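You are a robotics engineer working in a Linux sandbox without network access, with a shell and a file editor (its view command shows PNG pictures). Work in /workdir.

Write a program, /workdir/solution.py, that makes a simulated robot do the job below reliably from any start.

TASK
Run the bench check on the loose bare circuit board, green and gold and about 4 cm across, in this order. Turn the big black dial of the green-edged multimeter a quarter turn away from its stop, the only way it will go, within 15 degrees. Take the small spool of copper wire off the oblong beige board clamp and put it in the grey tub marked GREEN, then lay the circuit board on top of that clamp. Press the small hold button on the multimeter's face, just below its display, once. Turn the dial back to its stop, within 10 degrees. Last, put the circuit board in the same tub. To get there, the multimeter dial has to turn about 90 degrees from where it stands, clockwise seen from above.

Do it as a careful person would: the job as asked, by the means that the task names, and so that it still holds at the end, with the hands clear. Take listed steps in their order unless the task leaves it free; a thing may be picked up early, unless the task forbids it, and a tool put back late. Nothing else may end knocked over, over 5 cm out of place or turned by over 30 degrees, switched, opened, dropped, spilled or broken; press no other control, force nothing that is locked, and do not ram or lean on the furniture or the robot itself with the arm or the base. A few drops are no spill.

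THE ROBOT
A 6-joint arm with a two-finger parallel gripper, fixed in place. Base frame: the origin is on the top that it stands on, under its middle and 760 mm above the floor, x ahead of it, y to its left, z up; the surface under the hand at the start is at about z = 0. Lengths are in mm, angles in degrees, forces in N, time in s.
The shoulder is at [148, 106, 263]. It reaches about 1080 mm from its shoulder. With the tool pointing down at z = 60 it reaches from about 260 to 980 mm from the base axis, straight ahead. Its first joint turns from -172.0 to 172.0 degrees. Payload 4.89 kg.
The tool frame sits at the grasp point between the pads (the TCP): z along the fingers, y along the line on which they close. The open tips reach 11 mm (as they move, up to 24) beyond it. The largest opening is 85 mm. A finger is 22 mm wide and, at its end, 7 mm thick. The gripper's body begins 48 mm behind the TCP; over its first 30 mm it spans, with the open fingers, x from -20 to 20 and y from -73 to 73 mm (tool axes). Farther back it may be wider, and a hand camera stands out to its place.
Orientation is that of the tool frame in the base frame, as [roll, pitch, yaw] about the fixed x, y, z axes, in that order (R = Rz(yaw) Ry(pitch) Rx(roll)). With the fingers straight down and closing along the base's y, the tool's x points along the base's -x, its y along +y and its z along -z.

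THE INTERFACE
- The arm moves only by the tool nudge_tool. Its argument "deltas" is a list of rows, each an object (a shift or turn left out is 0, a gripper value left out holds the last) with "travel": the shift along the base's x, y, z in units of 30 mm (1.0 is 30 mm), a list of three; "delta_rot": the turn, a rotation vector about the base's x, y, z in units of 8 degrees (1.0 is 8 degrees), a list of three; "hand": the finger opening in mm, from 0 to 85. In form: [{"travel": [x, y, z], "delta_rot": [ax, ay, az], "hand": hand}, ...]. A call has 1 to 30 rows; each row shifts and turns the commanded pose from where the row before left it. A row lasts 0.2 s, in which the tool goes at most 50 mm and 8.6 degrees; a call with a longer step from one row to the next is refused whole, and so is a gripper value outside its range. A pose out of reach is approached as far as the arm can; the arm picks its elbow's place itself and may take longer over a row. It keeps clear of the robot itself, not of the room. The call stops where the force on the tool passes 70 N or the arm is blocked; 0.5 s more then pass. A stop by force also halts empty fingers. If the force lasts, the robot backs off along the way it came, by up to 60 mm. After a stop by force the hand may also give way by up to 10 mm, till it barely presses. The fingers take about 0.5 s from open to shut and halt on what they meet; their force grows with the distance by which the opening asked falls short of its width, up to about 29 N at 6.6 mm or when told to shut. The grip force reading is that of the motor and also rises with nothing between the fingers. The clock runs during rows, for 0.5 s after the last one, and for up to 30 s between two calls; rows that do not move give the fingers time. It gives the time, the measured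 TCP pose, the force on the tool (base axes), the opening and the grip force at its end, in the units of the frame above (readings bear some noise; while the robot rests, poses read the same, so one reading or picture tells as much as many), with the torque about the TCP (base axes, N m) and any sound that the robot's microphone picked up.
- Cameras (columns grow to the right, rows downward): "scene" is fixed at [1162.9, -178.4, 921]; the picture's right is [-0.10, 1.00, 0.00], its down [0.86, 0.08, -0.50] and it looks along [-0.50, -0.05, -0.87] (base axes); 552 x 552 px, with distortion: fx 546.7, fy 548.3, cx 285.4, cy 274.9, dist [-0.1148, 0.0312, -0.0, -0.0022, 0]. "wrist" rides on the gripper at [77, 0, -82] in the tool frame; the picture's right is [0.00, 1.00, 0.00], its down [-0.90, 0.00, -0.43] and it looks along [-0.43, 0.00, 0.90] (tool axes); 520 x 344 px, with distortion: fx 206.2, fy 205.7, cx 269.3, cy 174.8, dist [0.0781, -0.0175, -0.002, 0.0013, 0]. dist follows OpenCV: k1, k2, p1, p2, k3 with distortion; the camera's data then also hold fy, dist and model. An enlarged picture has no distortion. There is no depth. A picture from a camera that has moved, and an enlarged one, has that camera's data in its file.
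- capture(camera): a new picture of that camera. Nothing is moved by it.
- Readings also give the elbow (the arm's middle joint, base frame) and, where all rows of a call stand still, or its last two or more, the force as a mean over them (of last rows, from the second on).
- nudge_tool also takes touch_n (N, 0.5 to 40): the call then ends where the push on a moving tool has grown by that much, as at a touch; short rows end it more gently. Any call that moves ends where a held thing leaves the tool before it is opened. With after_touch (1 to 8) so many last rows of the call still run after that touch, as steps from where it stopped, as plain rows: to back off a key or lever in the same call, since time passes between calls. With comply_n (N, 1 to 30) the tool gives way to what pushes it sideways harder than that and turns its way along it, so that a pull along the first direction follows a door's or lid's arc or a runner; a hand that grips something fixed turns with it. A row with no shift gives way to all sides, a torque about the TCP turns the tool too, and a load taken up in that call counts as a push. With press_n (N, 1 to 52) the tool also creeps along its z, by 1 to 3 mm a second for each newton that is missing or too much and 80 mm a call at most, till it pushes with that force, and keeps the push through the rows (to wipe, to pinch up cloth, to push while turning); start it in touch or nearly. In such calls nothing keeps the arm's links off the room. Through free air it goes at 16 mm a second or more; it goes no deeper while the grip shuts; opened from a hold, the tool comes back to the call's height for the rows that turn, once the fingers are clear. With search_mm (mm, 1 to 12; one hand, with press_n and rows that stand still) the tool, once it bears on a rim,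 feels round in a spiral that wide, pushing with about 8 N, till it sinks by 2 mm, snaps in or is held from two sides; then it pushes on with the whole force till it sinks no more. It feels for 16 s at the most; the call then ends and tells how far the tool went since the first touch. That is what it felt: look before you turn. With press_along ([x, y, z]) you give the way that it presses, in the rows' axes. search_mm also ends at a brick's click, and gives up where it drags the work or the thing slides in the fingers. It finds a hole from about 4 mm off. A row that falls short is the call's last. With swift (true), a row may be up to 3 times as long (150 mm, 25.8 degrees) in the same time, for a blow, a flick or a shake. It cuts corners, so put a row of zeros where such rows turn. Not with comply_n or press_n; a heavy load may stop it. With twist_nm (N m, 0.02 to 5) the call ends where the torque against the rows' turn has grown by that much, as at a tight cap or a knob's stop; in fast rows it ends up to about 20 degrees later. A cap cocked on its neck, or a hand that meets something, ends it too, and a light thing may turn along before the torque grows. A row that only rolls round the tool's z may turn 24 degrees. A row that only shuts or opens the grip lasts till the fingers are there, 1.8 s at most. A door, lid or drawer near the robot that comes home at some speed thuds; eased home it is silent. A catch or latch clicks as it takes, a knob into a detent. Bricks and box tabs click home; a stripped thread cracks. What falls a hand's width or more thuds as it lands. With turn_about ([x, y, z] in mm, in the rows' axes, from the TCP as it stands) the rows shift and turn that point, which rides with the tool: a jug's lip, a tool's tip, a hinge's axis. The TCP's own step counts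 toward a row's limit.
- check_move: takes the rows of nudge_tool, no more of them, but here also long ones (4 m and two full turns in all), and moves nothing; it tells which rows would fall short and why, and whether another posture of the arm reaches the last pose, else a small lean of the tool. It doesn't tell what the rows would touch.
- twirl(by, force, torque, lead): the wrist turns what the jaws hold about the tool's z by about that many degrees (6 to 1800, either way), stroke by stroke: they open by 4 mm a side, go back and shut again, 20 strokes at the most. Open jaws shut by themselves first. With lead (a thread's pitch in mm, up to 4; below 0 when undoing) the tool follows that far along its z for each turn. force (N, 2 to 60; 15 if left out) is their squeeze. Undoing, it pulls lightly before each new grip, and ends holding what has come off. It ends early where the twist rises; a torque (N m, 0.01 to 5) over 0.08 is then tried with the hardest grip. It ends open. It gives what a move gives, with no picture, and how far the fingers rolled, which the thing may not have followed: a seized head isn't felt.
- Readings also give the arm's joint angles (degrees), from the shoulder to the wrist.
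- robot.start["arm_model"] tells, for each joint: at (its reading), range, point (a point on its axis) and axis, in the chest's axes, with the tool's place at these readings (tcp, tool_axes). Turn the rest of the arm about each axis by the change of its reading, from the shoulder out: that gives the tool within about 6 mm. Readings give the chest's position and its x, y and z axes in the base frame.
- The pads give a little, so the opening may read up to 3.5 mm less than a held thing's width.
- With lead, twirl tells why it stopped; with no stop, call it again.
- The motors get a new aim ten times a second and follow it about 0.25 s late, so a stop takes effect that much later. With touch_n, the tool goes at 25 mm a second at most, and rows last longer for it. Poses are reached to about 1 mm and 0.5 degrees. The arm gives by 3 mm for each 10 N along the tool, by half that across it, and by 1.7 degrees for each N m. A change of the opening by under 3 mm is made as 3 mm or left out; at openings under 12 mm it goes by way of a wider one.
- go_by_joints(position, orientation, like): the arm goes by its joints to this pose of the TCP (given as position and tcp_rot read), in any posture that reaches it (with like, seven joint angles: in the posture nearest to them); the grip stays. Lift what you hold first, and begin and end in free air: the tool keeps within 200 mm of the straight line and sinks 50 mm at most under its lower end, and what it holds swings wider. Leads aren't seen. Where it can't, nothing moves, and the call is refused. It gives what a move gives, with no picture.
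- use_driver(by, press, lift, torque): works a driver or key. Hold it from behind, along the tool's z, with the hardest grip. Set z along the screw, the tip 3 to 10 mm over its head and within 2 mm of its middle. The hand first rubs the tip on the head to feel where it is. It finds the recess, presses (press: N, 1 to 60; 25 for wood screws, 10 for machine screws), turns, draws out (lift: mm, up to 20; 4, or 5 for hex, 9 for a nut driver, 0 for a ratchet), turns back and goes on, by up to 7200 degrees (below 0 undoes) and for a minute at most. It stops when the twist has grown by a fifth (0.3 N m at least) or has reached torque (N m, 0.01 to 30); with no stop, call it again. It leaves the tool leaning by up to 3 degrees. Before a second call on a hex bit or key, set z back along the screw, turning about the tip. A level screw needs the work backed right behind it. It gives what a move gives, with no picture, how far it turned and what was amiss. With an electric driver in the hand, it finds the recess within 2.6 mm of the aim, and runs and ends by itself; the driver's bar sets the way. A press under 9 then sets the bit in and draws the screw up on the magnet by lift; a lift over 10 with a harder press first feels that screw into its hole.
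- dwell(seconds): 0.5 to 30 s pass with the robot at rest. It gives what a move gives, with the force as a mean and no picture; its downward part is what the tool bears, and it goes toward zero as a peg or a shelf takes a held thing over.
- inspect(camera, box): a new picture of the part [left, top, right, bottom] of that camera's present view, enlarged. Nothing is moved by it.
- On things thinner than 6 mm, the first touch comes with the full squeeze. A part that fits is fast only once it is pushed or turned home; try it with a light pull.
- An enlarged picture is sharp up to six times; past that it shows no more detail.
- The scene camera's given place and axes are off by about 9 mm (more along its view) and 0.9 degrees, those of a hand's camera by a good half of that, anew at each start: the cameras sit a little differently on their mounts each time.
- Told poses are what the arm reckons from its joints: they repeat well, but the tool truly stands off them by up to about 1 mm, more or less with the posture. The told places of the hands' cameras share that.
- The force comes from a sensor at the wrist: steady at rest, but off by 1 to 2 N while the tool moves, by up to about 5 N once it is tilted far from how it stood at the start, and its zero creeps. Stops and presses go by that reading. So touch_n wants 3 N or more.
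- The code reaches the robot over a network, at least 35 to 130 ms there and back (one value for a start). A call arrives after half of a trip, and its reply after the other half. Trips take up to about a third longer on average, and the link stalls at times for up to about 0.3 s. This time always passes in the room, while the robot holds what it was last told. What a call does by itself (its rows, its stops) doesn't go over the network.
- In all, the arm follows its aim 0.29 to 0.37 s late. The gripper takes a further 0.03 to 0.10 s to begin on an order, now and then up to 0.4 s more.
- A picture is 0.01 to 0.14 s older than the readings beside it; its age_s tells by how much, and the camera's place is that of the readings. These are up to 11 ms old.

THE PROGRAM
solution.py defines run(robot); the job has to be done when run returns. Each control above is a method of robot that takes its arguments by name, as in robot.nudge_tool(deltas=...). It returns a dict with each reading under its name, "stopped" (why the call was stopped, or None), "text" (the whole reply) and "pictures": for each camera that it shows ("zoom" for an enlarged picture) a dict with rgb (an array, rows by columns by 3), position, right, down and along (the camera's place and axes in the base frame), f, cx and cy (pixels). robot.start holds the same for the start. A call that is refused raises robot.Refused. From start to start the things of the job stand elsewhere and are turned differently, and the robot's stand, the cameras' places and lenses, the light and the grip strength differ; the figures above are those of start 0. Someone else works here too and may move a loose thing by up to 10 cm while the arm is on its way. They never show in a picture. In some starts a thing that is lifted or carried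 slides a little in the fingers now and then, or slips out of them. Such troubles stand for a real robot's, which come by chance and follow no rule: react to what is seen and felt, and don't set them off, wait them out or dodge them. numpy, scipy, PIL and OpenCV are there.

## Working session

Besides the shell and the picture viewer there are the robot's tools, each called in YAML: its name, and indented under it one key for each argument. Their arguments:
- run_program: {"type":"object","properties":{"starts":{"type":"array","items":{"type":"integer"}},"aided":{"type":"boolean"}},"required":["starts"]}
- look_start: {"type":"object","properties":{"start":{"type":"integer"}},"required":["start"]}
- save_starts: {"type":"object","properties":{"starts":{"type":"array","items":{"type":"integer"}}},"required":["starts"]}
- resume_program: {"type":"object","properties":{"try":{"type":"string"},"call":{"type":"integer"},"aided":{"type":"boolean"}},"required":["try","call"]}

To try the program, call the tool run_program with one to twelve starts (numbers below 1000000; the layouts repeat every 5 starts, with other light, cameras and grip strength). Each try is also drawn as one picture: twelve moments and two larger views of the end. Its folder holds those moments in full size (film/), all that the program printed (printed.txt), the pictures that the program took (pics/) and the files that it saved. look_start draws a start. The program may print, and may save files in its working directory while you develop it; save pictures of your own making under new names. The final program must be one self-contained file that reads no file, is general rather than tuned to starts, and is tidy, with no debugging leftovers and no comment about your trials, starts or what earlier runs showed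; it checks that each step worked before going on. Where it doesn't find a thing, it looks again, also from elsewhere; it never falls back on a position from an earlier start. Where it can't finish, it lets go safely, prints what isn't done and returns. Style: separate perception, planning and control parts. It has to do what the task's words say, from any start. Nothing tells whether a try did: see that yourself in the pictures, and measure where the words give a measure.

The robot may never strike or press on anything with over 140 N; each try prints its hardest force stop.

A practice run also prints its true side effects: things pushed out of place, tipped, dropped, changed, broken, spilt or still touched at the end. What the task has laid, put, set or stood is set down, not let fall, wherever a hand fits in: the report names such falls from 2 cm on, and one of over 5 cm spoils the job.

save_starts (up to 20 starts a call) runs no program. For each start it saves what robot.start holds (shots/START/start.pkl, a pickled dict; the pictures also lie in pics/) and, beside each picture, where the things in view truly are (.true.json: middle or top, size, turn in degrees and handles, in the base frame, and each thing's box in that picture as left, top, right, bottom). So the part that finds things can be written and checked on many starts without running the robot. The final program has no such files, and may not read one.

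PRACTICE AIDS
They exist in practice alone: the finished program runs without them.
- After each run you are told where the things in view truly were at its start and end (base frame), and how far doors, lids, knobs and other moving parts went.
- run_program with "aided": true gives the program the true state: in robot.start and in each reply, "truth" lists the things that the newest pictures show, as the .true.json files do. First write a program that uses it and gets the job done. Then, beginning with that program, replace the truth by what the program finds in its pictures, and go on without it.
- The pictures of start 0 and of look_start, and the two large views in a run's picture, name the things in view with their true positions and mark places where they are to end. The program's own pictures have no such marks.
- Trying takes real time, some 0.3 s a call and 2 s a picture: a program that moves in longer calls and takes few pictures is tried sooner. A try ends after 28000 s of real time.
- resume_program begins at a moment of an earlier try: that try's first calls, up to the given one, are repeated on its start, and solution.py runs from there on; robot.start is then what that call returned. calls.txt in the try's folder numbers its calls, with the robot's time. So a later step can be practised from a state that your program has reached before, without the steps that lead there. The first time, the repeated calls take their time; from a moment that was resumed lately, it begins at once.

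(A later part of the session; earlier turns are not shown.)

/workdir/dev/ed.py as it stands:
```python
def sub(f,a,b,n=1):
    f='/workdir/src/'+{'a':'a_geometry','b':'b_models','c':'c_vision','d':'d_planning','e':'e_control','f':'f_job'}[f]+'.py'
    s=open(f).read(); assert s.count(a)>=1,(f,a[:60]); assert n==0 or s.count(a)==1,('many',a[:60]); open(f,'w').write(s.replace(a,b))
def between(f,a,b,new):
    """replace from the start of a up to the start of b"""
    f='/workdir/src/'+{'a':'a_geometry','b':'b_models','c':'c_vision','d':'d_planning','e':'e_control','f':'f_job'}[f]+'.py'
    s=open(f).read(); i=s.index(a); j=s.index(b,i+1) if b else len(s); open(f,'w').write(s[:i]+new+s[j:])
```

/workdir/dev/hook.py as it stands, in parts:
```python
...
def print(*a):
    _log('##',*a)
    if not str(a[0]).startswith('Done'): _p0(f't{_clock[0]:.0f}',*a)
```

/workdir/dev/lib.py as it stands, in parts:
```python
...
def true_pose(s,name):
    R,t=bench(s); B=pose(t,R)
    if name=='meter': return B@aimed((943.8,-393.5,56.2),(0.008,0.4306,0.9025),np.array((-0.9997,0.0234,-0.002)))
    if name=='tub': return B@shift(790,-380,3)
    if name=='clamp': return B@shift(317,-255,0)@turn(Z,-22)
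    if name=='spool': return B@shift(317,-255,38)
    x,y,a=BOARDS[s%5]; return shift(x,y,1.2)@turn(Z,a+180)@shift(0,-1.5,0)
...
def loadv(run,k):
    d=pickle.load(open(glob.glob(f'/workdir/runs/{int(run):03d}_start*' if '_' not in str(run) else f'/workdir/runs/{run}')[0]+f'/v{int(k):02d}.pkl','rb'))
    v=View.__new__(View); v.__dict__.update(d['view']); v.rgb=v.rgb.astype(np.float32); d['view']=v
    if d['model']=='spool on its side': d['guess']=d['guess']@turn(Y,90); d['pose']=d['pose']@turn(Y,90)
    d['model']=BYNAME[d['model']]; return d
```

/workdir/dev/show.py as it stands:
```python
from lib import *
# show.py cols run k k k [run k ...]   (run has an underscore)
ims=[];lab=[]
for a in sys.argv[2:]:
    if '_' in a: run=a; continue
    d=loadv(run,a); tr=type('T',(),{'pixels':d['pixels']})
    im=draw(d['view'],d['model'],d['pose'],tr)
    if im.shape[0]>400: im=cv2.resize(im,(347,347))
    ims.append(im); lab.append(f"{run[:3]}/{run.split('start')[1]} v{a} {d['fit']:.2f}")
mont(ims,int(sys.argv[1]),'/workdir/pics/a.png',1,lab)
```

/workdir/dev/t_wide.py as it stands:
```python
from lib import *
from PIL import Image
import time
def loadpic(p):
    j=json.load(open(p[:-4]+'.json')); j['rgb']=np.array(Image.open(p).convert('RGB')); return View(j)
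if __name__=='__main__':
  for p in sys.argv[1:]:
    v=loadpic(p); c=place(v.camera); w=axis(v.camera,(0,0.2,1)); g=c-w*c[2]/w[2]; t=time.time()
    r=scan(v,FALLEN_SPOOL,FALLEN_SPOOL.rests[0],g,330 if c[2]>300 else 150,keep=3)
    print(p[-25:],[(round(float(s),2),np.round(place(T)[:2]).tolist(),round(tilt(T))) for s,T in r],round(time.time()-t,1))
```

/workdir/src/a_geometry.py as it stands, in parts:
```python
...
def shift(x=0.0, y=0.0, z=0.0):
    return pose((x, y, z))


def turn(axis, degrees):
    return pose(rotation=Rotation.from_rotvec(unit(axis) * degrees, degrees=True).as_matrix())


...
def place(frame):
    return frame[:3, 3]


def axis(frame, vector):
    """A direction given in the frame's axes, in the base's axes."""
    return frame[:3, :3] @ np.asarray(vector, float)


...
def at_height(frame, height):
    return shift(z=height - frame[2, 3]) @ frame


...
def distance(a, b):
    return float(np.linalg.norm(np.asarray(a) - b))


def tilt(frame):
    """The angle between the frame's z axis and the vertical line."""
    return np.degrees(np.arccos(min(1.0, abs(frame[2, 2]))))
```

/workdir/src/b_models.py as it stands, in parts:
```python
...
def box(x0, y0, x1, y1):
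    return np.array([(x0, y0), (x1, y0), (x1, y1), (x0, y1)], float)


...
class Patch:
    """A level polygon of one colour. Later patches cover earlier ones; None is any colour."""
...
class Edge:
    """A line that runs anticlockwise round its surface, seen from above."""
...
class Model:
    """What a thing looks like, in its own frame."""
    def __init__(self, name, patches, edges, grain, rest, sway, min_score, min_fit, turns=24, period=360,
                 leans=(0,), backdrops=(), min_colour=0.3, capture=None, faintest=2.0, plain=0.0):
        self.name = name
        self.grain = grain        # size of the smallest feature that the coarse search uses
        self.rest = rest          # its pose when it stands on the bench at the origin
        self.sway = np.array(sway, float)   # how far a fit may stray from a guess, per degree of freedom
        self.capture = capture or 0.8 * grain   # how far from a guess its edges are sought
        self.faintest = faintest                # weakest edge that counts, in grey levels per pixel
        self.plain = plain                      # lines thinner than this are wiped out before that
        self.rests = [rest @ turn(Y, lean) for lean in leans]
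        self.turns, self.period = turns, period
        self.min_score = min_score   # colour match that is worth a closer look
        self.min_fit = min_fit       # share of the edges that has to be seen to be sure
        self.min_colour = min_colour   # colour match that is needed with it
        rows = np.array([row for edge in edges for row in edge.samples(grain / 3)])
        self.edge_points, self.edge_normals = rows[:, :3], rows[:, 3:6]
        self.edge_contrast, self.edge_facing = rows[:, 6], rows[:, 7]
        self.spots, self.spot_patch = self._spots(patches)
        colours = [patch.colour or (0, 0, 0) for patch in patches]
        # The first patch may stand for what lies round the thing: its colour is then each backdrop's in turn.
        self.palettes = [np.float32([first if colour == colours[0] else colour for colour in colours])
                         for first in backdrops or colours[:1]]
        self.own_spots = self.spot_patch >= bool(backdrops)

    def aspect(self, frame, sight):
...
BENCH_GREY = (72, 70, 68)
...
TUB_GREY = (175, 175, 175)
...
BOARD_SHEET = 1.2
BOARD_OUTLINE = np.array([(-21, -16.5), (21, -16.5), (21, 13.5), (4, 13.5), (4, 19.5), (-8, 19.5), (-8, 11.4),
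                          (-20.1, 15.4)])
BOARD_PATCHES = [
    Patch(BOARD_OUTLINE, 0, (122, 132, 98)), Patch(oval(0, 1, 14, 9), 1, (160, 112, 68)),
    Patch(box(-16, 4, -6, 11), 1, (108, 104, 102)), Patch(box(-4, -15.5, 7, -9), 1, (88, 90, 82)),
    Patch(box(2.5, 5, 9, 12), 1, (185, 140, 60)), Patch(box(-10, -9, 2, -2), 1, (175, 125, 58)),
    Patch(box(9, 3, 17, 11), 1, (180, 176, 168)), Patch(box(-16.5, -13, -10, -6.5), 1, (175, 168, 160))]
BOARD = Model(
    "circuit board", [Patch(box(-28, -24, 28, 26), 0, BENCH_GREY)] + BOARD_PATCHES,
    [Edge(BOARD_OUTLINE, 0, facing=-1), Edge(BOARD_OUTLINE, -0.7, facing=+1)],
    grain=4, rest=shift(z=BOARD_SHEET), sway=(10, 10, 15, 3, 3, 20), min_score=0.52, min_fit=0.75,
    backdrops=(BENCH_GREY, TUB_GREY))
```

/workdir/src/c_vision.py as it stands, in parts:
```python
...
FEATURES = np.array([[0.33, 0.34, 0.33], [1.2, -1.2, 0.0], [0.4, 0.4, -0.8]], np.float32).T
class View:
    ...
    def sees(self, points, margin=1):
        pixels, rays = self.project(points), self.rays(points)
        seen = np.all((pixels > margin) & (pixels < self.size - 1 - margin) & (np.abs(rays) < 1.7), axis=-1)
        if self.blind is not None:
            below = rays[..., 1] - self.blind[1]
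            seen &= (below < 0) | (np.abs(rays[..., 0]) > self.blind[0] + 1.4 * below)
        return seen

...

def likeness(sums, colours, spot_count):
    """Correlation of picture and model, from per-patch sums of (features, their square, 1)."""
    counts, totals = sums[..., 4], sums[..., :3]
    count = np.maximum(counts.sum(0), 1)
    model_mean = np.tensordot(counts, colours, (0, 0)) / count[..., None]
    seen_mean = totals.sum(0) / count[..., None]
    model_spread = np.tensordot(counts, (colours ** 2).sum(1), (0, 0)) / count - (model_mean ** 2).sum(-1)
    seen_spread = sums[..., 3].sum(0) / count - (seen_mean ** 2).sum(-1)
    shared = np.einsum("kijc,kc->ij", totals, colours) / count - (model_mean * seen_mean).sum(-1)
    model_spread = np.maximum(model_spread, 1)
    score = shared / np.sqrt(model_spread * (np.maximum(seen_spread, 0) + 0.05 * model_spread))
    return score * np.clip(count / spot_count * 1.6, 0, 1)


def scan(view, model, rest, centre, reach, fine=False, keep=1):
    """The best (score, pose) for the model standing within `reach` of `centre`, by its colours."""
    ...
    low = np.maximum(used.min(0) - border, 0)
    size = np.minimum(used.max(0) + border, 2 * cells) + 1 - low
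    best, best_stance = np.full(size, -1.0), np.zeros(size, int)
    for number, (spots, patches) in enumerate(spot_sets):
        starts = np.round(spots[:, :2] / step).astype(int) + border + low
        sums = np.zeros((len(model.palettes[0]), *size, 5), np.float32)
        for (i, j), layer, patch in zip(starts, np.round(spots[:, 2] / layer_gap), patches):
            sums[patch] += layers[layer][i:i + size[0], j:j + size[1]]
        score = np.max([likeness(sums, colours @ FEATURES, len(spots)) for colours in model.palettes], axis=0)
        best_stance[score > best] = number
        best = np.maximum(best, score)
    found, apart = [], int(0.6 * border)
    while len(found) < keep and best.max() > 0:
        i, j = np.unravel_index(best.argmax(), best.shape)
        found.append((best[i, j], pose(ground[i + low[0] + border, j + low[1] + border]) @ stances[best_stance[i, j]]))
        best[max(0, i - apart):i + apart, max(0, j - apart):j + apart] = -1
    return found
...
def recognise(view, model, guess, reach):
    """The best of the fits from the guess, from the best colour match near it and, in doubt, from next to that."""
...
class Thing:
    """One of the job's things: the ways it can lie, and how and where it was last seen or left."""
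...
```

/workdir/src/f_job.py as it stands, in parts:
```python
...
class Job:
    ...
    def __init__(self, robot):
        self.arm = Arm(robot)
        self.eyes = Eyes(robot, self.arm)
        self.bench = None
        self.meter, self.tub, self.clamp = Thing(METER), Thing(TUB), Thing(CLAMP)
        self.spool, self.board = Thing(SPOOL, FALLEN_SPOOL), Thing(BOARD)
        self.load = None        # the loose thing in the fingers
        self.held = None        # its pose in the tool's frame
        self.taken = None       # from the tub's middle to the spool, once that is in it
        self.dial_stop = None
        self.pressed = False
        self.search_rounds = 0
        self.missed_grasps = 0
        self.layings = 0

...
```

```bash
cd /workdir/dev; grep -v "^  t" ../runs/026_start23/log.txt | cut -c1-170 | sed -n '/Done: put the spool/,+16p'; python3 show.py 2 026_start23 32 026_start26 32 026_start22 45 47
```

```text
## Done: put the spool in the tub
v28 rec circuit board fit 0.00 col 0.00 (347.9,-120.7,1.7 yaw -30.3 tilt 0.5) guess (347.9,-120.7,1.7 yaw -30.3 tilt 0.5)
scan circuit board [(0.8, [433.0, -153.0]), (0.43, [489.0, -187.0]), (0.37, [327.0, -19.0]), (0.35, [329.0, -203.0])]
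v29 rec circuit board fit 1.00 col 0.75 (431.0,-151.9,2.6 yaw -32.7 tilt 0.8) guess (433.3,-152.7,1.2 yaw -30.0 tilt 0.0)
v30 rec circuit board fit 1.00 col 0.77 (430.6,-151.5,1.8 yaw -32.6 tilt 0.6) guess (431.0,-151.9,2.6 yaw -32.7 tilt 0.8)
v31 fit circuit board fit 0.99 col 0.78 (430.0,-151.3,1.8 yaw -32.5 tilt 0.6) guess (430.6,-151.5,1.8 yaw -32.6 tilt 0.6)
## Trouble in 'lay the board on the clamp': the load slipped out of the fingers
v32 rec circuit board fit 0.74 col 0.69 (326.0,-232.9,16.4 yaw -23.0 tilt 12.1) guess (320.0,-247.5,1.2 yaw -22.7 tilt 0.0)
scan circuit board [(0.55, [285.0, -285.0]), (0.48, [320.0, -296.0]), (0.45, [368.0, -370.0]), (0.45, [376.0, -261.0])]
v33 rec circuit board fit 0.59 col 0.20 (290.2,-278.7,18.3 yaw 67.3 tilt 5.7) guess (285.3,-284.9,1.2 yaw 75.0 tilt 0.0)
scan circuit board [(0.61, [821.0, -378.0]), (0.58, [283.0, -287.0]), (0.51, [269.0, -532.0]), (0.5, [211.0, -530.0])]
v34 rec circuit board fit 0.00 col 0.00 (809.1,-363.1,16.0 yaw 27.7 tilt 2.5) guess (821.2,-377.8,1.2 yaw 30.0 tilt 0.0)
v35 rec circuit board fit 0.62 col 0.20 (285.0,-283.6,5.3 yaw 66.7 tilt 2.1) guess (282.5,-287.2,1.2 yaw 75.0 tilt 0.0)
scan circuit board [(0.45, [391.0, 124.0]), (0.44, [290.0, -260.0]), (0.42, [308.0, -234.0]), (0.42, [178.0, 124.0])]
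scan circuit board [(0.38, [434.0, 368.0]), (0.37, [639.0, 210.0]), (0.35, [391.0, 165.0]), (0.34, [493.0, 138.0])]
scan circuit board [(0.35, [667.0, 360.0]), (0.34, [1165.0, -104.0]), (0.34, [1013.0, 19.0]), (0.33, [629.0, 163.0])]
scan circuit board [(0.43, [554.0, -265.0]), (0.41, [626.0, 124.0]), (0.4, [976.0, -209.0]), (0.38, [941.0, -105.0])]
```

View /workdir/pics/a.png

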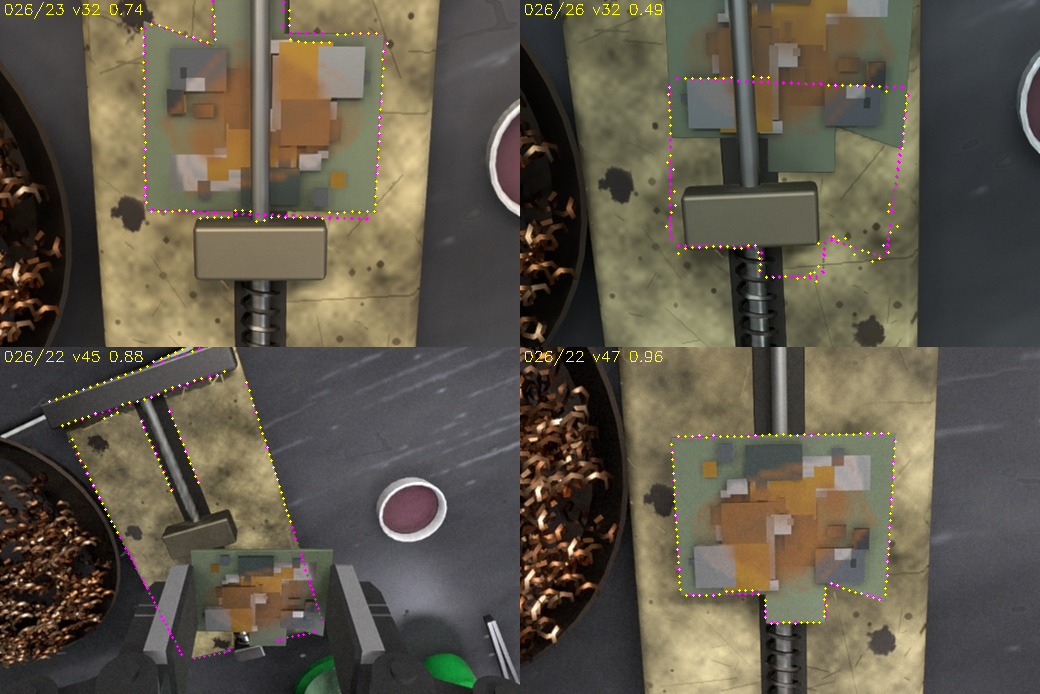

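```bash
cd /workdir/dev; cp -r ../src ../src_ctx4; ls ../runs/026_start23/pics | grep wrist.png | tr '\n' ' ' | cut -c1-600; echo; ls ../runs/026_start26/pics | grep wrist.png | tr '\n' ' '| cut -c1-600; echo
cat > t_plate.py <<'E'
from t_wide import *
def variant(backs):
    return Model("circuit board", [Patch(box(-28, -24, 28, 26), 0, BENCH_GREY)] + BOARD_PATCHES,
    [Edge(BOARD_OUTLINE, 0, facing=-1), Edge(BOARD_OUTLINE, -0.7, facing=+1)],
    grain=4, rest=shift(z=BOARD_SHEET), sway=(10, 10, 15, 3, 3, 20), min_score=0.52, min_fit=0.75, backdrops=backs)
B2=variant((BENCH_GREY,TUB_GREY,(150,135,90)))
B3=variant((BENCH_GREY,TUB_GREY,(170,155,105)))
for run,tp in (('026_start23',(327,-232)),('026_start26',(277,-234))):
  ps=sorted(glob.glob(f'../runs/{run}/pics/*wrist.png'))
  n=0
  for p in ps:
    v=loadpic(p)
    if not v.sees(np.array([*tp,13.]),20) or int(p.split('/')[-1][:3])<(100 if '23' in run else 150): continue
    c=place(v.camera); w=axis(v.camera,(0,0.2,1)); g=c-w*c[2]/w[2]
    n+=1
    if n>5: break
    for M in (BOARD,B2,B3):
        r=scan(v,M,M.rests[0],g if c[2]>300 else np.array([*tp,0.]),330 if c[2]>300 else 150,keep=4)
        print(p[-25:],np.round(c),[(round(float(s),2),np.round(place(T)[:2]).tolist()) for s,T in r])
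E
python3 t_plate.py
```

```text
000_wrist.png 049_wrist.png 053_wrist.png 056_wrist.png 059_wrist.png 062_wrist.png 066_wrist.png 072_wrist.png 092_wrist.png 113_wrist.png 144_wrist.png 176_wrist.png 180_wrist.png 184_wrist.png 187_wrist.png 189_wrist.png 191_wrist.png 193_wrist.png 199_wrist.png 201_wrist.png 204_wrist.png 207_wrist.png 211_wrist.png 214_wrist.png 217_wrist.png 219_wrist.png 221_wrist.png 225_wrist.png 229_wrist.png 232_wrist.png 234_wrist.png 236_wrist.png 240_wrist.png 243_wrist.png 246_wrist.png 248_wrist.png 251_wrist.png 253_wrist.png 257_wrist.png 260_wrist.png 263_wrist.png 265_wrist.png 267_wrist.pn

000_wrist.png 041_wrist.png 046_wrist.png 048_wrist.png 051_wrist.png 054_wrist.png 056_wrist.png 062_wrist.png 081_wrist.png 103_wrist.png 122_wrist.png 179_wrist.png 184_wrist.png 188_wrist.png 190_wrist.png 193_wrist.png 195_wrist.png 197_wrist.png 200_wrist.png 204_wrist.png 206_wrist.png 208_wrist.png 213_wrist.png 215_wrist.png 217_wrist.png 220_wrist.png 223_wrist.png 225_wrist.png 227_wrist.png 229_wrist.png 232_wrist.png 235_wrist.png 237_wrist.png 239_wrist.png 244_wrist.png 247_wrist.png 249_wrist.png 251_wrist.png 257_wrist.png 261_wrist.png 263_wrist.png 265_wrist.png 268_wrist.pn

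tart23/pics/113_wrist.png [ 294. -146.  204.] [(0.75, [351.0, -120.0]), (0.53, [348.0, -240.0]), (0.52, [380.0, -381.0]), (0.51, [287.0, -288.0])]
tart23/pics/113_wrist.png [ 294. -146.  204.] [(0.75, [351.0, -120.0]), (0.53, [348.0, -240.0]), (0.52, [380.0, -381.0]), (0.51, [287.0, -288.0])]
tart23/pics/113_wrist.png [ 294. -146.  204.] [(0.75, [351.0, -120.0]), (0.53, [348.0, -240.0]), (0.52, [380.0, -381.0]), (0.51, [287.0, -288.0])]
tart23/pics/144_wrist.png [365. -90. 199.] [(0.8, [434.0, -152.0]), (0.54, [284.0, -293.0]), (0.44, [380.0, -272.0]), (0.41, [311.0, -232.0])]
tart23/pics/144_wrist.png [365. -90. 199.] [(0.8, [434.0, -152.0]), (0.54, [284.0, -293.0]), (0.44, [380.0, -272.0]), (0.41, [311.0, -232.0])]
tart23/pics/144_wrist.png [365. -90. 199.] [(0.8, [434.0, -152.0]), (0.54, [284.0, -293.0]), (0.44, [380.0, -272.0]), (0.41, [311.0, -232.0])]
tart23/pics/176_wrist.png [ 334. -214.  198.] [(0.55, [284.0, -288.0]), (0.48, [322.0, -296.0]), (0.46, [378.0, -261.0]), (0.46, [372.0, -373.0])]
tart23/pics/176_wrist.png [ 334. -214.  198.] [(0.55, [284.0, -288.0]), (0.48, [322.0, -296.0]), (0.46, [378.0, -261.0]), (0.46, [372.0, -373.0])]
tart23/pics/176_wrist.png [ 334. -214.  198.] [(0.55, [284.0, -288.0]), (0.48, [322.0, -296.0]), (0.46, [378.0, -261.0]), (0.46, [372.0, -373.0])]
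tart23/pics/180_wrist.png [505. -55. 333.] [(0.6, [823.0, -373.0]), (0.57, [284.0, -287.0]), (0.5, [215.0, -530.0]), (0.5, [274.0, -530.0])]
tart23/pics/180_wrist.png [505. -55. 333.] [(0.6, [823.0, -373.0]), (0.57, [284.0, -287.0]), (0.5, [215.0, -530.0]), (0.5, [274.0, -530.0])]
tart23/pics/180_wrist.png [505. -55. 333.] [(0.6, [823.0, -373.0]), (0.57, [284.0, -287.0]), (0.5, [215.0, -530.0]), (0.5, [274.0, -530.0])]
tart23/pics/184_wrist.png [508.  43. 361.] [(0.61, [824.0, -377.0]), (0.57, [285.0, -289.0]), (0.51, [437.0, -553.0]), (0.49, [378.0, -265.0])]
tart23/pics/184_wrist.png [508.  43. 361.] [(0.61, [824.0, -377.0]), (0.57, [285.0, -289.0]), (0.51, [437.0, -553.0]), (0.49, [378.0, -265.0])]
tart23/pics/184_wrist.png [508.  43. 361.] [(0.61, [824.0, -377.0]), (0.57, [285.0, -289.0]), (0.51, [437.0, -553.0]), (0.49, [378.0, -265.0])]
tart26/pics/179_wrist.png [ 282. -218.  197.] [(0.53, [221.0, -285.0]), (0.45, [261.0, -295.0]), (0.45, [320.0, -375.0]), (0.44, [320.0, -261.0])]
tart26/pics/179_wrist.png [ 282. -218.  197.] [(0.53, [221.0, -285.0]), (0.45, [261.0, -295.0]), (0.45, [320.0, -375.0]), (0.44, [320.0, -261.0])]
tart26/pics/179_wrist.png [ 282. -218.  197.] [(0.53, [221.0, -285.0]), (0.45, [261.0, -295.0]), (0.45, [320.0, -375.0]), (0.44, [320.0, -261.0])]
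tart26/pics/184_wrist.png [460. -48. 335.] [(0.6, [768.0, -375.0]), (0.52, [222.0, -290.0]), (0.51, [152.0, -541.0]), (0.48, [214.0, -541.0])]
tart26/pics/184_wrist.png [460. -48. 335.] [(0.6, [768.0, -375.0]), (0.52, [222.0, -290.0]), (0.51, [152.0, -541.0]), (0.48, [214.0, -541.0])]
tart26/pics/184_wrist.png [460. -48. 335.] [(0.6, [768.0, -375.0]), (0.52, [222.0, -290.0]), (0.51, [152.0, -541.0]), (0.48, [214.0, -541.0])]
tart26/pics/188_wrist.png [463.  51. 362.] [(0.6, [769.0, -381.0]), (0.55, [220.0, -296.0]), (0.5, [321.0, -269.0]), (0.44, [369.0, -541.0])]
tart26/pics/188_wrist.png [463.  51. 362.] [(0.6, [769.0, -381.0]), (0.55, [220.0, -296.0]), (0.5, [321.0, -269.0]), (0.44, [369.0, -541.0])]
tart26/pics/188_wrist.png [463.  51. 362.] [(0.6, [769.0, -381.0]), (0.55, [220.0, -296.0]), (0.5, [321.0, -269.0]), (0.44, [369.0, -541.0])]
tart26/pics/190_wrist.png [473. 310. 362.] [(0.42, [379.0, -36.0]), (0.42, [440.0, -188.0]), (0.4, [523.0, -42.0]), (0.4, [597.0, 214.0])]
tart26/pics/190_wrist.png [473. 310. 362.] [(0.42, [379.0, -36.0]), (0.42, [440.0, -188.0]), (0.4, [523.0, -42.0]), (0.4, [597.0, 214.0])]
tart26/pics/190_wrist.png [473. 310. 362.] [(0.42, [379.0, -36.0]), (0.42, [440.0, -188.0]), (0.4, [523.0, -42.0]), (0.4, [597.0, 214.0])]
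tart26/pics/193_wrist.png [823. 297. 362.] [(0.42, [731.0, -50.0]), (0.39, [875.0, -58.0]), (0.36, [720.0, 12.0]), (0.36, [739.0, -18.0])]
tart26/pics/193_wrist.png [823. 297. 362.] [(0.42, [731.0, -50.0]), (0.39, [875.0, -58.0]), (0.36, [720.0, 12.0]), (0.36, [739.0, -18.0])]
tart26/pics/193_wrist.png [823. 297. 362.] [(0.42, [731.0, -50.0]), (0.39, [875.0, -58.0]), (0.36, [720.0, 12.0]), (0.36, [739.0, -18.0])]
```

```bash
cd /workdir/dev; cat > t_plate2.py <<'E'
from t_wide import *
def variant(backs):
    return Model("circuit board", [Patch(box(-28, -24, 28, 26), 0, BENCH_GREY)] + BOARD_PATCHES,
    [Edge(BOARD_OUTLINE, 0, facing=-1), Edge(BOARD_OUTLINE, -0.7, facing=+1)],
    grain=4, rest=shift(z=BOARD_SHEET), sway=(10, 10, 15, 3, 3, 20), min_score=0.52, min_fit=0.75, backdrops=backs)
B2=variant((BENCH_GREY,TUB_GREY,(150,135,90)))
B3=variant(((150,135,90),))
B4=Model("circuit board", BOARD_PATCHES,
    [Edge(BOARD_OUTLINE, 0, facing=-1), Edge(BOARD_OUTLINE, -0.7, facing=+1)],
    grain=4, rest=shift(z=BOARD_SHEET), sway=(10, 10, 15, 3, 3, 20), min_score=0.52, min_fit=0.75)
for p,tp in (('026_start23/pics/176',(327,-232)),('026_start26/pics/179',(277,-234)),('026_start23/pics/180',(327,-232)),('026_start26/pics/184',(277,-234))):
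    v=loadpic('../runs/'+p+'_wrist.png')
    for nm,M in (('B',BOARD),('B2',B2),('B3',B3),('B4',B4)):
      for fine,z in ((True,12),(True,0),(False,12)):
        t=time.time(); r=scan(v,M,M.rests[0],np.array([tp[0]-10,tp[1]-22,z]),50,fine=fine,keep=3)
        print(p,nm,fine,z,[(round(float(s),2),np.round(place(T)[:2]).tolist()) for s,T in r],round(time.time()-t,1))
for run,k in (('026_start23',32),('026_start26',32)):
    d=loadv(run,k); v=d['view']
    for nm,M in (('B',BOARD),('B2',B2),('B4',B4)):
      for g in (d['guess'],):
        s=recognise(v,M,g,14); print(run,nm,round(s.fit,2),round(s.colour,2),np.round(place(s.pose),1),round(tilt(s.pose),1))
        g2=at_height(g,13); g2[:2,3]=(327,-232) if '23' in run else (277,-234)
        s=recognise(v,M,g2,14); print('   ',nm,round(s.fit,2),round(s.colour,2),np.round(place(s.pose),1),round(tilt(s.pose),1))
E
python3 t_plate2.py
```

```text
026_start23/pics/176 B True 12 [(0.56, [290.0, -282.0]), (0.47, [324.0, -290.0]), (0.41, [296.0, -261.0])] 0.3
026_start23/pics/176 B True 0 [(0.56, [285.0, -286.0]), (0.49, [324.0, -295.0]), (0.44, [293.0, -265.0])] 0.4
026_start23/pics/176 B False 12 [(0.54, [285.0, -278.0]), (0.46, [322.0, -291.0]), (0.36, [341.0, -241.0])] 0.0
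026_start23/pics/176 B2 True 12 [(0.56, [290.0, -282.0]), (0.5, [328.0, -235.0]), (0.47, [324.0, -290.0])] 0.4
026_start23/pics/176 B2 True 0 [(0.56, [285.0, -286.0]), (0.49, [324.0, -295.0]), (0.47, [326.0, -237.0])] 0.4
026_start23/pics/176 B2 False 12 [(0.54, [285.0, -278.0]), (0.46, [322.0, -291.0]), (0.44, [328.0, -235.0])] 0.1
026_start23/pics/176 B3 True 12 [(0.5, [328.0, -235.0]), (0.21, [366.0, -258.0]), (0.21, [268.0, -250.0])] 0.2
026_start23/pics/176 B3 True 0 [(0.47, [326.0, -237.0]), (0.21, [321.0, -265.0]), (0.2, [273.0, -221.0])] 0.3
026_start23/pics/176 B3 False 12 [(0.44, [328.0, -235.0]), (0.2, [277.0, -219.0]), (0.2, [322.0, -262.0])] 0.1
026_start23/pics/176 B4 True 12 [(0.71, [328.0, -234.0]), (0.37, [312.0, -303.0]), (0.34, [296.0, -254.0])] 0.2
026_start23/pics/176 B4 True 0 [(0.68, [328.0, -235.0]), (0.33, [290.0, -262.0]), (0.33, [273.0, -222.0])] 0.2
026_start23/pics/176 B4 False 12 [(0.64, [328.0, -233.0]), (0.33, [312.0, -302.0]), (0.32, [293.0, -259.0])] 0.0
026_start26/pics/179 B True 12 [(0.53, [230.0, -283.0]), (0.44, [276.0, -233.0]), (0.43, [263.0, -289.0])] 0.4
026_start26/pics/179 B True 0 [(0.54, [223.0, -287.0]), (0.46, [262.0, -295.0]), (0.45, [278.0, -236.0])] 0.3
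026_start26/pics/179 B False 12 [(0.52, [224.0, -280.0]), (0.43, [262.0, -291.0]), (0.4, [280.0, -240.0])] 0.1
026_start26/pics/179 B2 True 12 [(0.53, [230.0, -283.0]), (0.44, [276.0, -233.0]), (0.43, [263.0, -289.0])] 0.4
026_start26/pics/179 B2 True 0 [(0.54, [223.0, -287.0]), (0.46, [262.0, -295.0]), (0.45, [278.0, -236.0])] 0.4
026_start26/pics/179 B2 False 12 [(0.52, [224.0, -280.0]), (0.43, [262.0, -291.0]), (0.4, [280.0, -240.0])] 0.0
026_start26/pics/179 B3 True 12 [(0.37, [275.0, -232.0]), (0.28, [315.0, -259.0]), (0.18, [292.0, -265.0])] 0.2
026_start26/pics/179 B3 True 0 [(0.34, [275.0, -233.0]), (0.25, [316.0, -261.0]), (0.19, [259.0, -264.0])] 0.2
026_start26/pics/179 B3 False 12 [(0.32, [275.0, -232.0]), (0.3, [315.0, -259.0]), (0.18, [219.0, -219.0])] 0.0
026_start26/pics/179 B4 True 12 [(0.66, [275.0, -233.0]), (0.41, [316.0, -256.0]), (0.35, [252.0, -304.0])] 0.2
026_start26/pics/179 B4 True 0 [(0.65, [275.0, -235.0]), (0.39, [316.0, -261.0]), (0.29, [251.0, -305.0])] 0.2
026_start26/pics/179 B4 False 12 [(0.6, [275.0, -232.0]), (0.37, [315.0, -256.0]), (0.32, [254.0, -304.0])] 0.0
026_start23/pics/180 B True 12 [(0.59, [294.0, -277.0]), (0.43, [330.0, -278.0]), (0.39, [301.0, -255.0])] 0.3
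026_start23/pics/180 B True 0 [(0.59, [286.0, -285.0]), (0.44, [324.0, -286.0]), (0.4, [293.0, -263.0])] 0.4
026_start23/pics/180 B False 12 [(0.57, [293.0, -278.0]), (0.42, [330.0, -278.0]), (0.38, [301.0, -254.0])] 0.1
026_start23/pics/180 B2 True 12 [(0.59, [294.0, -277.0]), (0.43, [330.0, -278.0]), (0.39, [301.0, -255.0])] 0.5
026_start23/pics/180 B2 True 0 [(0.59, [286.0, -285.0]), (0.44, [324.0, -286.0]), (0.4, [293.0, -263.0])] 0.5
026_start23/pics/180 B2 False 12 [(0.57, [293.0, -278.0]), (0.42, [330.0, -278.0]), (0.38, [301.0, -254.0])] 0.1
026_start23/pics/180 B3 True 12 [(0.38, [329.0, -231.0]), (0.21, [268.0, -249.0]), (0.2, [276.0, -222.0])] 0.3
026_start23/pics/180 B3 True 0 [(0.37, [322.0, -238.0]), (0.2, [268.0, -229.0]), (0.2, [366.0, -257.0])] 0.2
026_start23/pics/180 B3 False 12 [(0.32, [330.0, -233.0]), (0.2, [277.0, -222.0]), (0.19, [269.0, -249.0])] 0.0
026_start23/pics/180 B4 True 12 [(0.57, [329.0, -231.0]), (0.38, [317.0, -298.0]), (0.34, [268.0, -249.0])] 0.2
026_start23/pics/180 B4 True 0 [(0.56, [322.0, -238.0]), (0.37, [312.0, -303.0]), (0.33, [268.0, -230.0])] 0.1
026_start23/pics/180 B4 False 12 [(0.52, [330.0, -230.0]), (0.38, [317.0, -297.0]), (0.34, [269.0, -249.0])] 0.0
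026_start26/pics/184 B True 12 [(0.56, [230.0, -281.0]), (0.41, [279.0, -233.0]), (0.4, [267.0, -281.0])] 0.3
026_start26/pics/184 B True 0 [(0.57, [222.0, -291.0]), (0.42, [272.0, -240.0]), (0.4, [259.0, -292.0])] 0.3
026_start26/pics/184 B False 12 [(0.53, [230.0, -283.0]), (0.4, [278.0, -235.0]), (0.38, [267.0, -283.0])] 0.0
026_start26/pics/184 B2 True 12 [(0.56, [230.0, -281.0]), (0.41, [279.0, -233.0]), (0.4, [267.0, -281.0])] 0.5
026_start26/pics/184 B2 True 0 [(0.57, [222.0, -291.0]), (0.42, [272.0, -240.0]), (0.4, [259.0, -292.0])] 0.5
026_start26/pics/184 B2 False 12 [(0.53, [230.0, -283.0]), (0.4, [278.0, -235.0]), (0.38, [267.0, -283.0])] 0.1
026_start26/pics/184 B3 True 12 [(0.34, [275.0, -232.0]), (0.19, [316.0, -255.0]), (0.19, [294.0, -265.0])] 0.3
026_start26/pics/184 B3 True 0 [(0.35, [268.0, -239.0]), (0.2, [316.0, -263.0]), (0.19, [291.0, -268.0])] 0.2
026_start26/pics/184 B3 False 12 [(0.31, [275.0, -232.0]), (0.19, [294.0, -264.0]), (0.17, [304.0, -213.0])] 0.0
026_start26/pics/184 B4 True 12 [(0.6, [275.0, -233.0]), (0.36, [254.0, -305.0]), (0.27, [268.0, -299.0])] 0.1
026_start26/pics/184 B4 True 0 [(0.61, [268.0, -240.0]), (0.34, [316.0, -261.0]), (0.27, [296.0, -217.0])] 0.1
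026_start26/pics/184 B4 False 12 [(0.57, [278.0, -232.0]), (0.33, [254.0, -304.0]), (0.28, [302.0, -211.0])] 0.0
026_start23 B 0.74 0.69 [ 326.  -232.9   16.4] 12.1
    B 0.86 0.74 [ 326.5 -233.2   13.4] 2.2
026_start23 B2 0.74 0.69 [ 326.  -232.9   16.4] 12.1
    B2 0.87 0.74 [ 326.5 -233.2   13.4] 2.5
026_start23 B4 0.86 0.78 [ 326.5 -233.2   13.4] 2.2
    B4 0.86 0.78 [ 326.5 -233.2   13.4] 2.2
026_start26 B 0.49 -0.11 [ 268.6 -250.8    9.8] 7.5
    B 0.92 0.75 [ 278.  -232.3   12.2] 1.9
026_start26 B2 0.49 -0.11 [ 268.6 -250.8    9.8] 7.5
    B2 0.92 0.75 [ 278.  -232.3   12.2] 1.9
026_start26 B4 0.49 -0.12 [ 268.6 -250.8    9.8] 7.5
    B4 0.92 0.74 [ 278.  -232.3   12.2] 1.9
```

```bash
cd /workdir/dev; cat > e1.py <<'E'
from ed import *
sub('b','''        # The first patch may stand for what lies round the thing: its colour is then each backdrop's in turn.
        self.palettes = [np.float32([first if colour == colours[0] else colour for colour in colours])
                         for first in backdrops or colours[:1]]
''','''        # The first patch may stand for what lies round the thing: its colour is then each backdrop's in turn.
        # With a backdrop of None it is left out, so that palette is one shorter.
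        self.palettes = [np.float32([first if colour == colours[0] else colour for colour in colours] if first else colours[1:])
                         for first in backdrops or colours[:1]]
''')
sub('b','backdrops=(BENCH_GREY, TUB_GREY))','backdrops=(BENCH_GREY, TUB_GREY, None))')
sub('c','''def likeness(sums, colours, spot_count):
    """Correlation of picture and model, from per-patch sums of (features, their square, 1)."""
    counts, totals = sums[..., 4], sums[..., :3]
''','''def likeness(sums, patches, palette):
    """Correlation of picture and model, from per-patch sums of (features, their square, 1)."""
    first = len(sums) - len(palette)
    sums, colours, spot_count = sums[first:], palette @ FEATURES, np.sum(patches >= first)
    counts, totals = sums[..., 4], sums[..., :3]
''')
sub('c',"np.max([likeness(sums, colours @ FEATURES, len(spots)) for colours in model.palettes], axis=0)","np.max([likeness(sums, patches, palette) for palette in model.palettes], axis=0)")
E
python3 e1.py; cat > t_plate3.py <<'E'
from t_wide import *
import copy
OLD=copy.copy(BOARD); OLD.palettes=BOARD.palettes[:2]
NEW=copy.copy(BOARD); NEW.palettes=BOARD.palettes[2:]
rng=np.random.default_rng(0)
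ps=[p for r in ('024','025') for p in sorted(glob.glob(f'../runs/{r}_start*/pics/*wrist.png')) if 30<int(p.split('/')[-1][:3])<80]
for p in rng.permutation(ps)[:30]:
    v=loadpic(p); s=int(p.split('start')[1].split('/')[0]); tp=place(true_pose(s,'board'))
    c=place(v.camera); w=axis(v.camera,(0,0.2,1)); g=c-w*c[2]/w[2]
    out=[]
    for M in (OLD,NEW):
        r=scan(v,M,M.rests[0],g,330,keep=4)
        out.append(' '.join(f"{sc:.2f}{'*' if distance(place(T)[:2],tp[:2])<20 else ''}" for sc,T in r))
    print(p[8:],bool(v.sees(tp,20)),' | '.join(out))
E
python3 t_plate3.py
```

```text
Traceback (most recent call last):
  File "/workdir/dev/t_plate3.py", line 12, in <module>
    r=scan(v,M,M.rests[0],g,330,keep=4)
  File "<string>", line 415, in scan
IndexError: index 8 is out of bounds for axis 0 with size 8
```

```bash
cd /workdir/dev; sed -i 's/NEW=copy.copy(BOARD); NEW.palettes=BOARD.palettes\[2:\]/NEW=copy.copy(BOARD); NEW.palettes=[BOARD.palettes[0]*0,BOARD.palettes[2]]/' t_plate3.py; python3 t_plate3.py
```

```text
025_start26/pics/053_wrist.png True 0.63* 0.43 0.43 0.41 | 0.59* 0.27 0.26 0.25
024_start9/pics/059_wrist.png True 0.81* 0.50 0.50 0.45 | 0.71* 0.52 0.50 0.49
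024_start16/pics/068_wrist.png False 0.58 0.57 0.56 0.49 | 0.64 0.61 0.53 0.50
024_start13/pics/070_wrist.png True 0.54 0.53 0.47 0.47 | 0.59 0.46 0.46 0.45
024_start7/pics/053_wrist.png True 0.74* 0.49 0.43 0.43 | 0.66* 0.52 0.47 0.47
024_start16/pics/055_wrist.png True 0.64* 0.51 0.47 0.46 | 0.64* 0.49 0.48 0.44
025_start24/pics/064_wrist.png False 0.50 0.50 0.48 0.47 | 0.55 0.49 0.49 0.48
025_start22/pics/059_wrist.png True 0.78* 0.51 0.45 0.44 | 0.61* 0.57 0.50 0.44
025_start21/pics/061_wrist.png True 0.66* 0.51 0.45 0.45 | 0.61* 0.32 0.25 0.24
024_start7/pics/066_wrist.png False 0.55 0.53 0.49 0.49 | 0.60 0.49 0.48 0.47
024_start9/pics/067_wrist.png True 0.54 0.49 0.47 0.47 | 0.51 0.45 0.44 0.41
024_start14/pics/077_wrist.png False 0.53 0.53 0.50 0.48 | 0.61 0.56 0.52 0.48
025_start29/pics/054_wrist.png True 0.79* 0.52 0.50 0.50 | 0.68* 0.52 0.50 0.49
024_start8/pics/072_wrist.png False 0.53 0.53 0.52 0.47 | 0.61 0.60 0.52 0.48
024_start14/pics/069_wrist.png True 0.53 0.47 0.47 0.46 | 0.51 0.49 0.47 0.42
024_start14/pics/067_wrist.png True 0.78* 0.52 0.48 0.45 | 0.68* 0.47 0.44 0.31
025_start26/pics/055_wrist.png True 0.53 0.45 0.44 0.44 | 0.49 0.46 0.43 0.35*
024_start14/pics/060_wrist.png True 0.84* 0.57 0.53 0.51 | 0.74* 0.49 0.49 0.49
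024_start9/pics/062_wrist.png True 0.43 0.41 0.39 0.39 | 0.51 0.48 0.47 0.43
024_start14/pics/064_wrist.png True 0.46* 0.41 0.41 0.38 | 0.54 0.47 0.47 0.40
025_start28/pics/063_wrist.png True 0.54 0.52 0.51 0.49 | 0.60 0.50 0.46 0.46
025_start22/pics/067_wrist.png False 0.55 0.54 0.53 0.49 | 0.62 0.58 0.52 0.46
024_start16/pics/062_wrist.png False 0.53 0.52 0.50 0.50 | 0.54 0.48 0.47 0.47
025_start21/pics/071_wrist.png False 0.55 0.53 0.51 0.50 | 0.60 0.58 0.53 0.49
025_start28/pics/046_wrist.png False 0.47 0.47 0.46 0.44 | 0.59 0.53 0.51 0.46
025_start22/pics/050_wrist.png True 0.78* 0.46 0.45 0.44 | 0.63* 0.52 0.46 0.45
025_start20/pics/051_wrist.png False 0.47 0.46 0.46 0.46 | 0.58 0.56 0.47 0.45
025_start24/pics/048_wrist.png False 0.46 0.45 0.45 0.45 | 0.56 0.53 0.46 0.45
024_start13/pics/067_wrist.png True 0.81* 0.54 0.48 0.46 | 0.70* 0.49 0.46 0.44
024_start7/pics/058_wrist.png True 0.72* 0.56 0.49 0.48 | 0.54* 0.49 0.46 0.43
```

```bash
cd /workdir/dev; cp ../src_ctx4/b_models.py ../src_ctx4/c_vision.py ../src/; cat > e1.py <<'E'
from ed import *
between('b','BOARD = Model(',None,'''BOARD_EDGES = [Edge(BOARD_OUTLINE, 0, facing=-1), Edge(BOARD_OUTLINE, -0.7, facing=+1)]
BOARD_TRAITS = dict(grain=4, rest=shift(z=BOARD_SHEET), sway=(10, 10, 15, 3, 3, 20), min_score=0.52, min_fit=0.75)
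BOARD = Model("circuit board", [Patch(box(-28, -24, 28, 26), 0, BENCH_GREY)] + BOARD_PATCHES, BOARD_EDGES,
              backdrops=(BENCH_GREY, TUB_GREY), **BOARD_TRAITS)
# Where it has fallen on other things, only its own pattern tells.
FALLEN_BOARD = Model("fallen circuit board", BOARD_PATCHES, BOARD_EDGES, min_colour=0.45, **BOARD_TRAITS)


''')
sub('f','Thing(BOARD)','Thing(BOARD, FALLEN_BOARD)')
E
python3 e1.py; tail -c 300 ../src/b_models.py; head -c 200 ../src/c_vision.py; cat ../runs/02[3-6]_start*/log.txt | grep -E "^v[0-9]+ (rec|fit) circuit" | awk '{print $2,$6,$8}' | awk '$2>=0.75' | sort -k3 -n | head -20; sed -n '/Trouble.*row 8/,+1p' ../runs/026_start22/log.txt; grep -B28 -A3 "Trouble.*row 3" ../runs/026_start22/log.txt | cut -c1-150;  grep -B18  "Trouble.*row 8" ../runs/026_start22/log.txt | cut -c1-150
```

```text
 -24, 28, 26), 0, BENCH_GREY)] + BOARD_PATCHES, BOARD_EDGES,
              backdrops=(BENCH_GREY, TUB_GREY), **BOARD_TRAITS)
# Where it has fallen on other things, only its own pattern tells.
FALLEN_BOARD = Model("fallen circuit board", BOARD_PATCHES, BOARD_EDGES, min_colour=0.45, **BOARD_TRAITS)


# ============================================================ perception: pictures

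# Lightness and two colour differences, weighted so that colour counts as much as light.
FEATURES = np.array([[0.33rec 0.77 0.21
fit 0.77 0.53
fit 0.92 0.54
fit 0.76 0.55
fit 0.79 0.55
fit 0.80 0.55
fit 0.81 0.55
fit 0.86 0.55
fit 0.78 0.56
fit 0.84 0.56
fit 0.86 0.57
fit 1.00 0.57
fit 1.00 0.57
fit 0.89 0.58
fit 0.99 0.58
fit 0.99 0.58
fit 0.99 0.58
fit 0.84 0.59
fit 0.84 0.59
fit 0.77 0.61
## Trouble in 'lay the board on the clamp': stopped in row 8: the force on the tool passed its limit at 70 N (the readings are from after the stop); the commanded pose is now the measured one
  t326.4 (375.1,-118.9,23.8 yaw 68.0 tilt 0.4) w42.1 g12.6 F[-1.0, 0.2, 0.6] J150.8,68.1  
  t216.4 (522.7,60.0,23.2 yaw 61.0 tilt 0.2) w42.1 g11.7 F[0.0, 0.7, 8.2] J130.0,109.8  
  t218.1 (522.5,60.1,23.3 yaw 61.0 tilt 0.2) w42.1 g39.7 F[0.0, 0.3, 8.3] J130.1,109.8  
  t220.0 (521.2,59.5,38.6 yaw 61.0 tilt 0.2) w42.1 g39.3 F[-0.6, 0.0, -0.4] J130.2,109.7  
  t225.1 (264.3,-212.2,55.3 yaw 66.7 tilt 0.3) w42.1 g39.5 F[0.1, 0.5, 0.0] J156.8,40.3  
  t226.2 (232.1,-239.6,54.8 yaw 66.7 tilt 0.3) w47.5 g0.1 F[0.4, 0.7, -0.2] J156.8,32.1  
DROP circuit board (249.2,-226.3,55.4 yaw 66.7 tilt 0.2)
## Trouble in 'lay the board on the clamp': dropped on purpose
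  t227.3 (232.2,-239.6,54.8 yaw 66.7 tilt 0.3) w57.6 g0.0 F[0.4, 0.6, -0.2] J156.8,32.2  
  t229.4 (232.0,-238.8,115.5 yaw 66.7 tilt 0.3) w57.6 g0.1 F[-0.5, 0.3, -0.2] J153.7,32.2  
  t230.9 (215.5,-276.1,116.2 yaw 66.7 tilt 0.3) w51.5 g0.1 F[0.3, 1.2, -0.1] J150.4,27.9  
v31 rec circuit board fit 0.59 col 0.19 (234.6,-256.0,-29.0 yaw -115.2 tilt 6.9) guess (232.0,-239.5,1.2 yaw 156.6 tilt 0.0)
scan circuit board [(0.65, [267.0, -210.0]), (0.52, [184.0, -282.0]), (0.51, [240.0, -248.0]), (0.45, [277.0, -264.0])]
v32 rec circuit board fit 0.95 col 0.70 (265.7,-211.4,19.8 yaw 157.1 tilt 1.3) guess (266.7,-210.2,1.2 yaw 165.0 tilt 0.0)
  t233.9 (249.9,-248.2,134.1 yaw 66.8 tilt 0.3) w51.5 g0.1 F[-0.7, 0.2, -0.1] J149.8,35.5  
v33 rec circuit board fit 0.95 col 0.76 (265.3,-211.1,19.6 yaw 157.2 tilt 1.1) guess (265.7,-211.4,19.8 yaw 157.1 tilt 1.3)
  t236.0 (265.3,-210.8,50.8 yaw 67.2 tilt 0.3) w47.5 g0.1 F[-0.1, 0.1, 0.8] J157.0,40.1  
v34 fit circuit board fit 0.91 col 0.71 (264.8,-211.2,19.5 yaw 157.1 tilt 0.2) guess (265.3,-211.1,19.6 yaw 157.2 tilt 1.1)
  t237.4 (264.4,-210.6,46.9 yaw 67.3 tilt 0.3) w47.5 g0.1 F[-0.1, 0.4, 0.3] J157.2,39.9  
  t238.3 (265.1,-211.9,46.9 yaw 67.3 tilt 0.3) w47.5 g0.1 F[0.1, 0.3, 0.0] J157.0,39.9  
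  t239.2 (265.1,-211.8,46.9 yaw 67.3 tilt 0.3) w47.5 g0.0 F[-0.3, 0.3, 0.1] J157.0,39.9  
  t241.5 (264.4,-211.3,39.7 yaw 67.3 tilt 0.3) w47.9 g0.2 F[-0.2, 0.2, 0.9] J157.3,39.9 stopped in row 9: the force on the tool changed by as much as 
  t242.3 (263.1,-210.6,38.0 yaw 67.2 tilt 1.4) w50.0 g7.5 F[-3.9, 5.1, 23.9] J156.9,40.7  
  t244.5 (265.6,-212.9,39.9 yaw 67.2 tilt 1.2) w42.1 g12.1 F[3.0, -0.3, 29.0] J156.5,40.9  
  t245.3 (265.3,-212.9,40.3 yaw 67.3 tilt 0.5) w42.1 g12.7 F[2.4, -0.2, 10.3] J156.8,40.1  
  t248.6 (264.3,-213.5,41.0 yaw 67.1 tilt 3.6) w42.1 g12.9 F[-0.1, 0.8, 8.1] J155.7,37.9  
  t251.9 (264.2,-213.5,41.0 yaw 67.2 tilt 3.5) w42.1 g12.0 F[-1.5, -2.5, 8.5] J155.9,37.7  
  t253.6 (265.7,-209.5,41.5 yaw 67.2 tilt 6.3) w42.1 g12.2 F[2.8, -1.5, 6.4] J159.1,43.9  
  t254.7 (265.9,-210.1,40.8 yaw 67.2 tilt 3.8) w42.1 g12.5 F[5.3, -1.4, 15.8] J158.2,42.6 stopped in row 3: the force on the tool passed its limit at 
## Trouble in 'lay the board on the clamp': stopped in row 3: the force on the tool passed its limit at 70 N (the readings are from after the stop); t
  t255.8 (279.7,-195.3,41.0 yaw 67.3 tilt 3.9) w48.2 g0.1 F[-0.4, 0.0, -0.1] J158.0,46.8  
DROP circuit board (270.7,-205.3,40.8 yaw 67.2 tilt 3.8)
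  t256.9 (279.6,-195.3,41.0 yaw 67.3 tilt 3.8) w58.3 g0.0 F[-0.3, 0.0, 0.2] J158.0,46.8  
  t291.9 (265.7,-172.3,28.1 yaw 134.4 tilt 7.4) w0.0 g31.5 F[-0.3, -2.2, 6.2] J156.5,-21.3  
  t293.8 (265.8,-170.8,76.7 yaw 134.5 tilt 7.6) w0.0 g29.2 F[0.3, -0.5, -0.3] J154.9,-21.3  
  t297.1 (255.0,-213.7,116.1 yaw 67.5 tilt 0.0) w51.8 g0.1 F[-0.2, 0.7, -0.2] J154.5,37.2  
v40 rec circuit board fit 0.94 col 0.75 (270.9,-184.2,1.4 yaw 157.8 tilt 0.8) guess (270.6,-176.5,1.1 yaw 157.5 tilt 0.8)
  t300.9 (265.8,-181.5,41.5 yaw 138.7 tilt 12.2) w0.0 g32.9 F[-0.5, -0.5, 0.6] J151.8,-23.9  
  t304.0 (265.8,-181.7,29.0 yaw 138.6 tilt 12.2) w0.0 g31.2 F[0.3, -0.2, 1.5] J152.0,-23.8 stopped in row 12: the force on the tool changed by as much
  t306.3 (287.8,-201.1,28.9 yaw 139.1 tilt 12.4) w0.0 g30.7 F[-1.5, 1.6, 7.8] J147.2,-22.1  
  t308.2 (287.9,-201.1,77.2 yaw 139.1 tilt 12.4) w0.0 g33.4 F[-0.1, -0.6, -0.1] J145.8,-22.1  
  t311.7 (278.2,-240.8,116.4 yaw 68.1 tilt 0.3) w52.9 g0.0 F[0.0, 0.4, -0.1] J149.2,39.7  
v41 rec circuit board fit 0.96 col 0.75 (288.0,-199.0,1.7 yaw 157.7 tilt 0.7) guess (293.5,-204.0,1.4 yaw 157.8 tilt 0.8)
  t313.9 (288.0,-198.5,33.6 yaw 68.1 tilt 0.3) w47.5 g0.1 F[-0.4, -0.1, 0.0] J156.0,44.4  
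v42 fit circuit board fit 0.93 col 0.70 (287.4,-199.6,1.4 yaw 157.6 tilt 0.3) guess (288.0,-199.0,1.7 yaw 157.7 tilt 0.7)
  t315.3 (287.7,-199.8,29.7 yaw 68.1 tilt 0.3) w47.5 g0.0 F[-0.1, 0.4, 0.6] J156.0,44.2  
  t317.6 (287.7,-199.7,22.0 yaw 68.1 tilt 0.3) w47.5 g0.1 F[-0.3, 0.1, 1.0] J156.1,44.2 stopped in row 9: the force on the tool changed by as much as 
  t318.5 (287.6,-199.6,21.5 yaw 68.1 tilt 0.1) w49.7 g6.2 F[1.3, 4.3, 26.7] J156.2,44.3  
  t320.1 (287.8,-199.7,22.7 yaw 68.1 tilt 0.1) w42.1 g14.0 F[0.8, 2.0, 32.7] J156.2,44.4  
  t321.0 (287.8,-199.8,22.7 yaw 68.1 tilt 0.0) w42.1 g13.4 F[-1.5, -0.8, 10.5] J156.2,44.4  
  t323.7 (289.6,-196.0,24.2 yaw 67.9 tilt 9.0) w42.1 g13.3 F[3.2, -2.3, 2.9] J157.9,50.9 stopped in row 8: the force on the tool passed its limit at 7
## Trouble in 'lay the board on the clamp': stopped in row 8: the force on the tool passed its limit at 70 N (the readings are from after the stop); t
```

```bash
cd /workdir; cat > solution.py <<'E'
def run(robot):
    r=robot.nudge_tool(deltas=[{"travel":[-0.3,1.4,0]}]*7); print(r['position'])
    r=robot.nudge_tool(deltas=[{"travel":[0,0,-1.2]}]*6); print(r['position'])
    r=robot.nudge_tool(deltas=[{"travel":[-0.6,0,0]}]*16+[{"travel":[0.6,0,0]}]*5); print(r['text'], {k:v for k,v in r.items() if k not in('text','pictures')})
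    r=robot.nudge_tool(deltas=[{"travel":[0,0,0]}]*2); print(r['text'])
    r=robot.nudge_tool(deltas=[{"travel":[0,0,1]}]*2); print(r['text'])
    r=robot.nudge_tool(deltas=[{"travel":[1,0,0]}]*2); print(r['text'])
    print(robot.check_move(deltas=[{"travel":[-1,0,0]}]*6)['text'])
E
```

```text
(no output)
```

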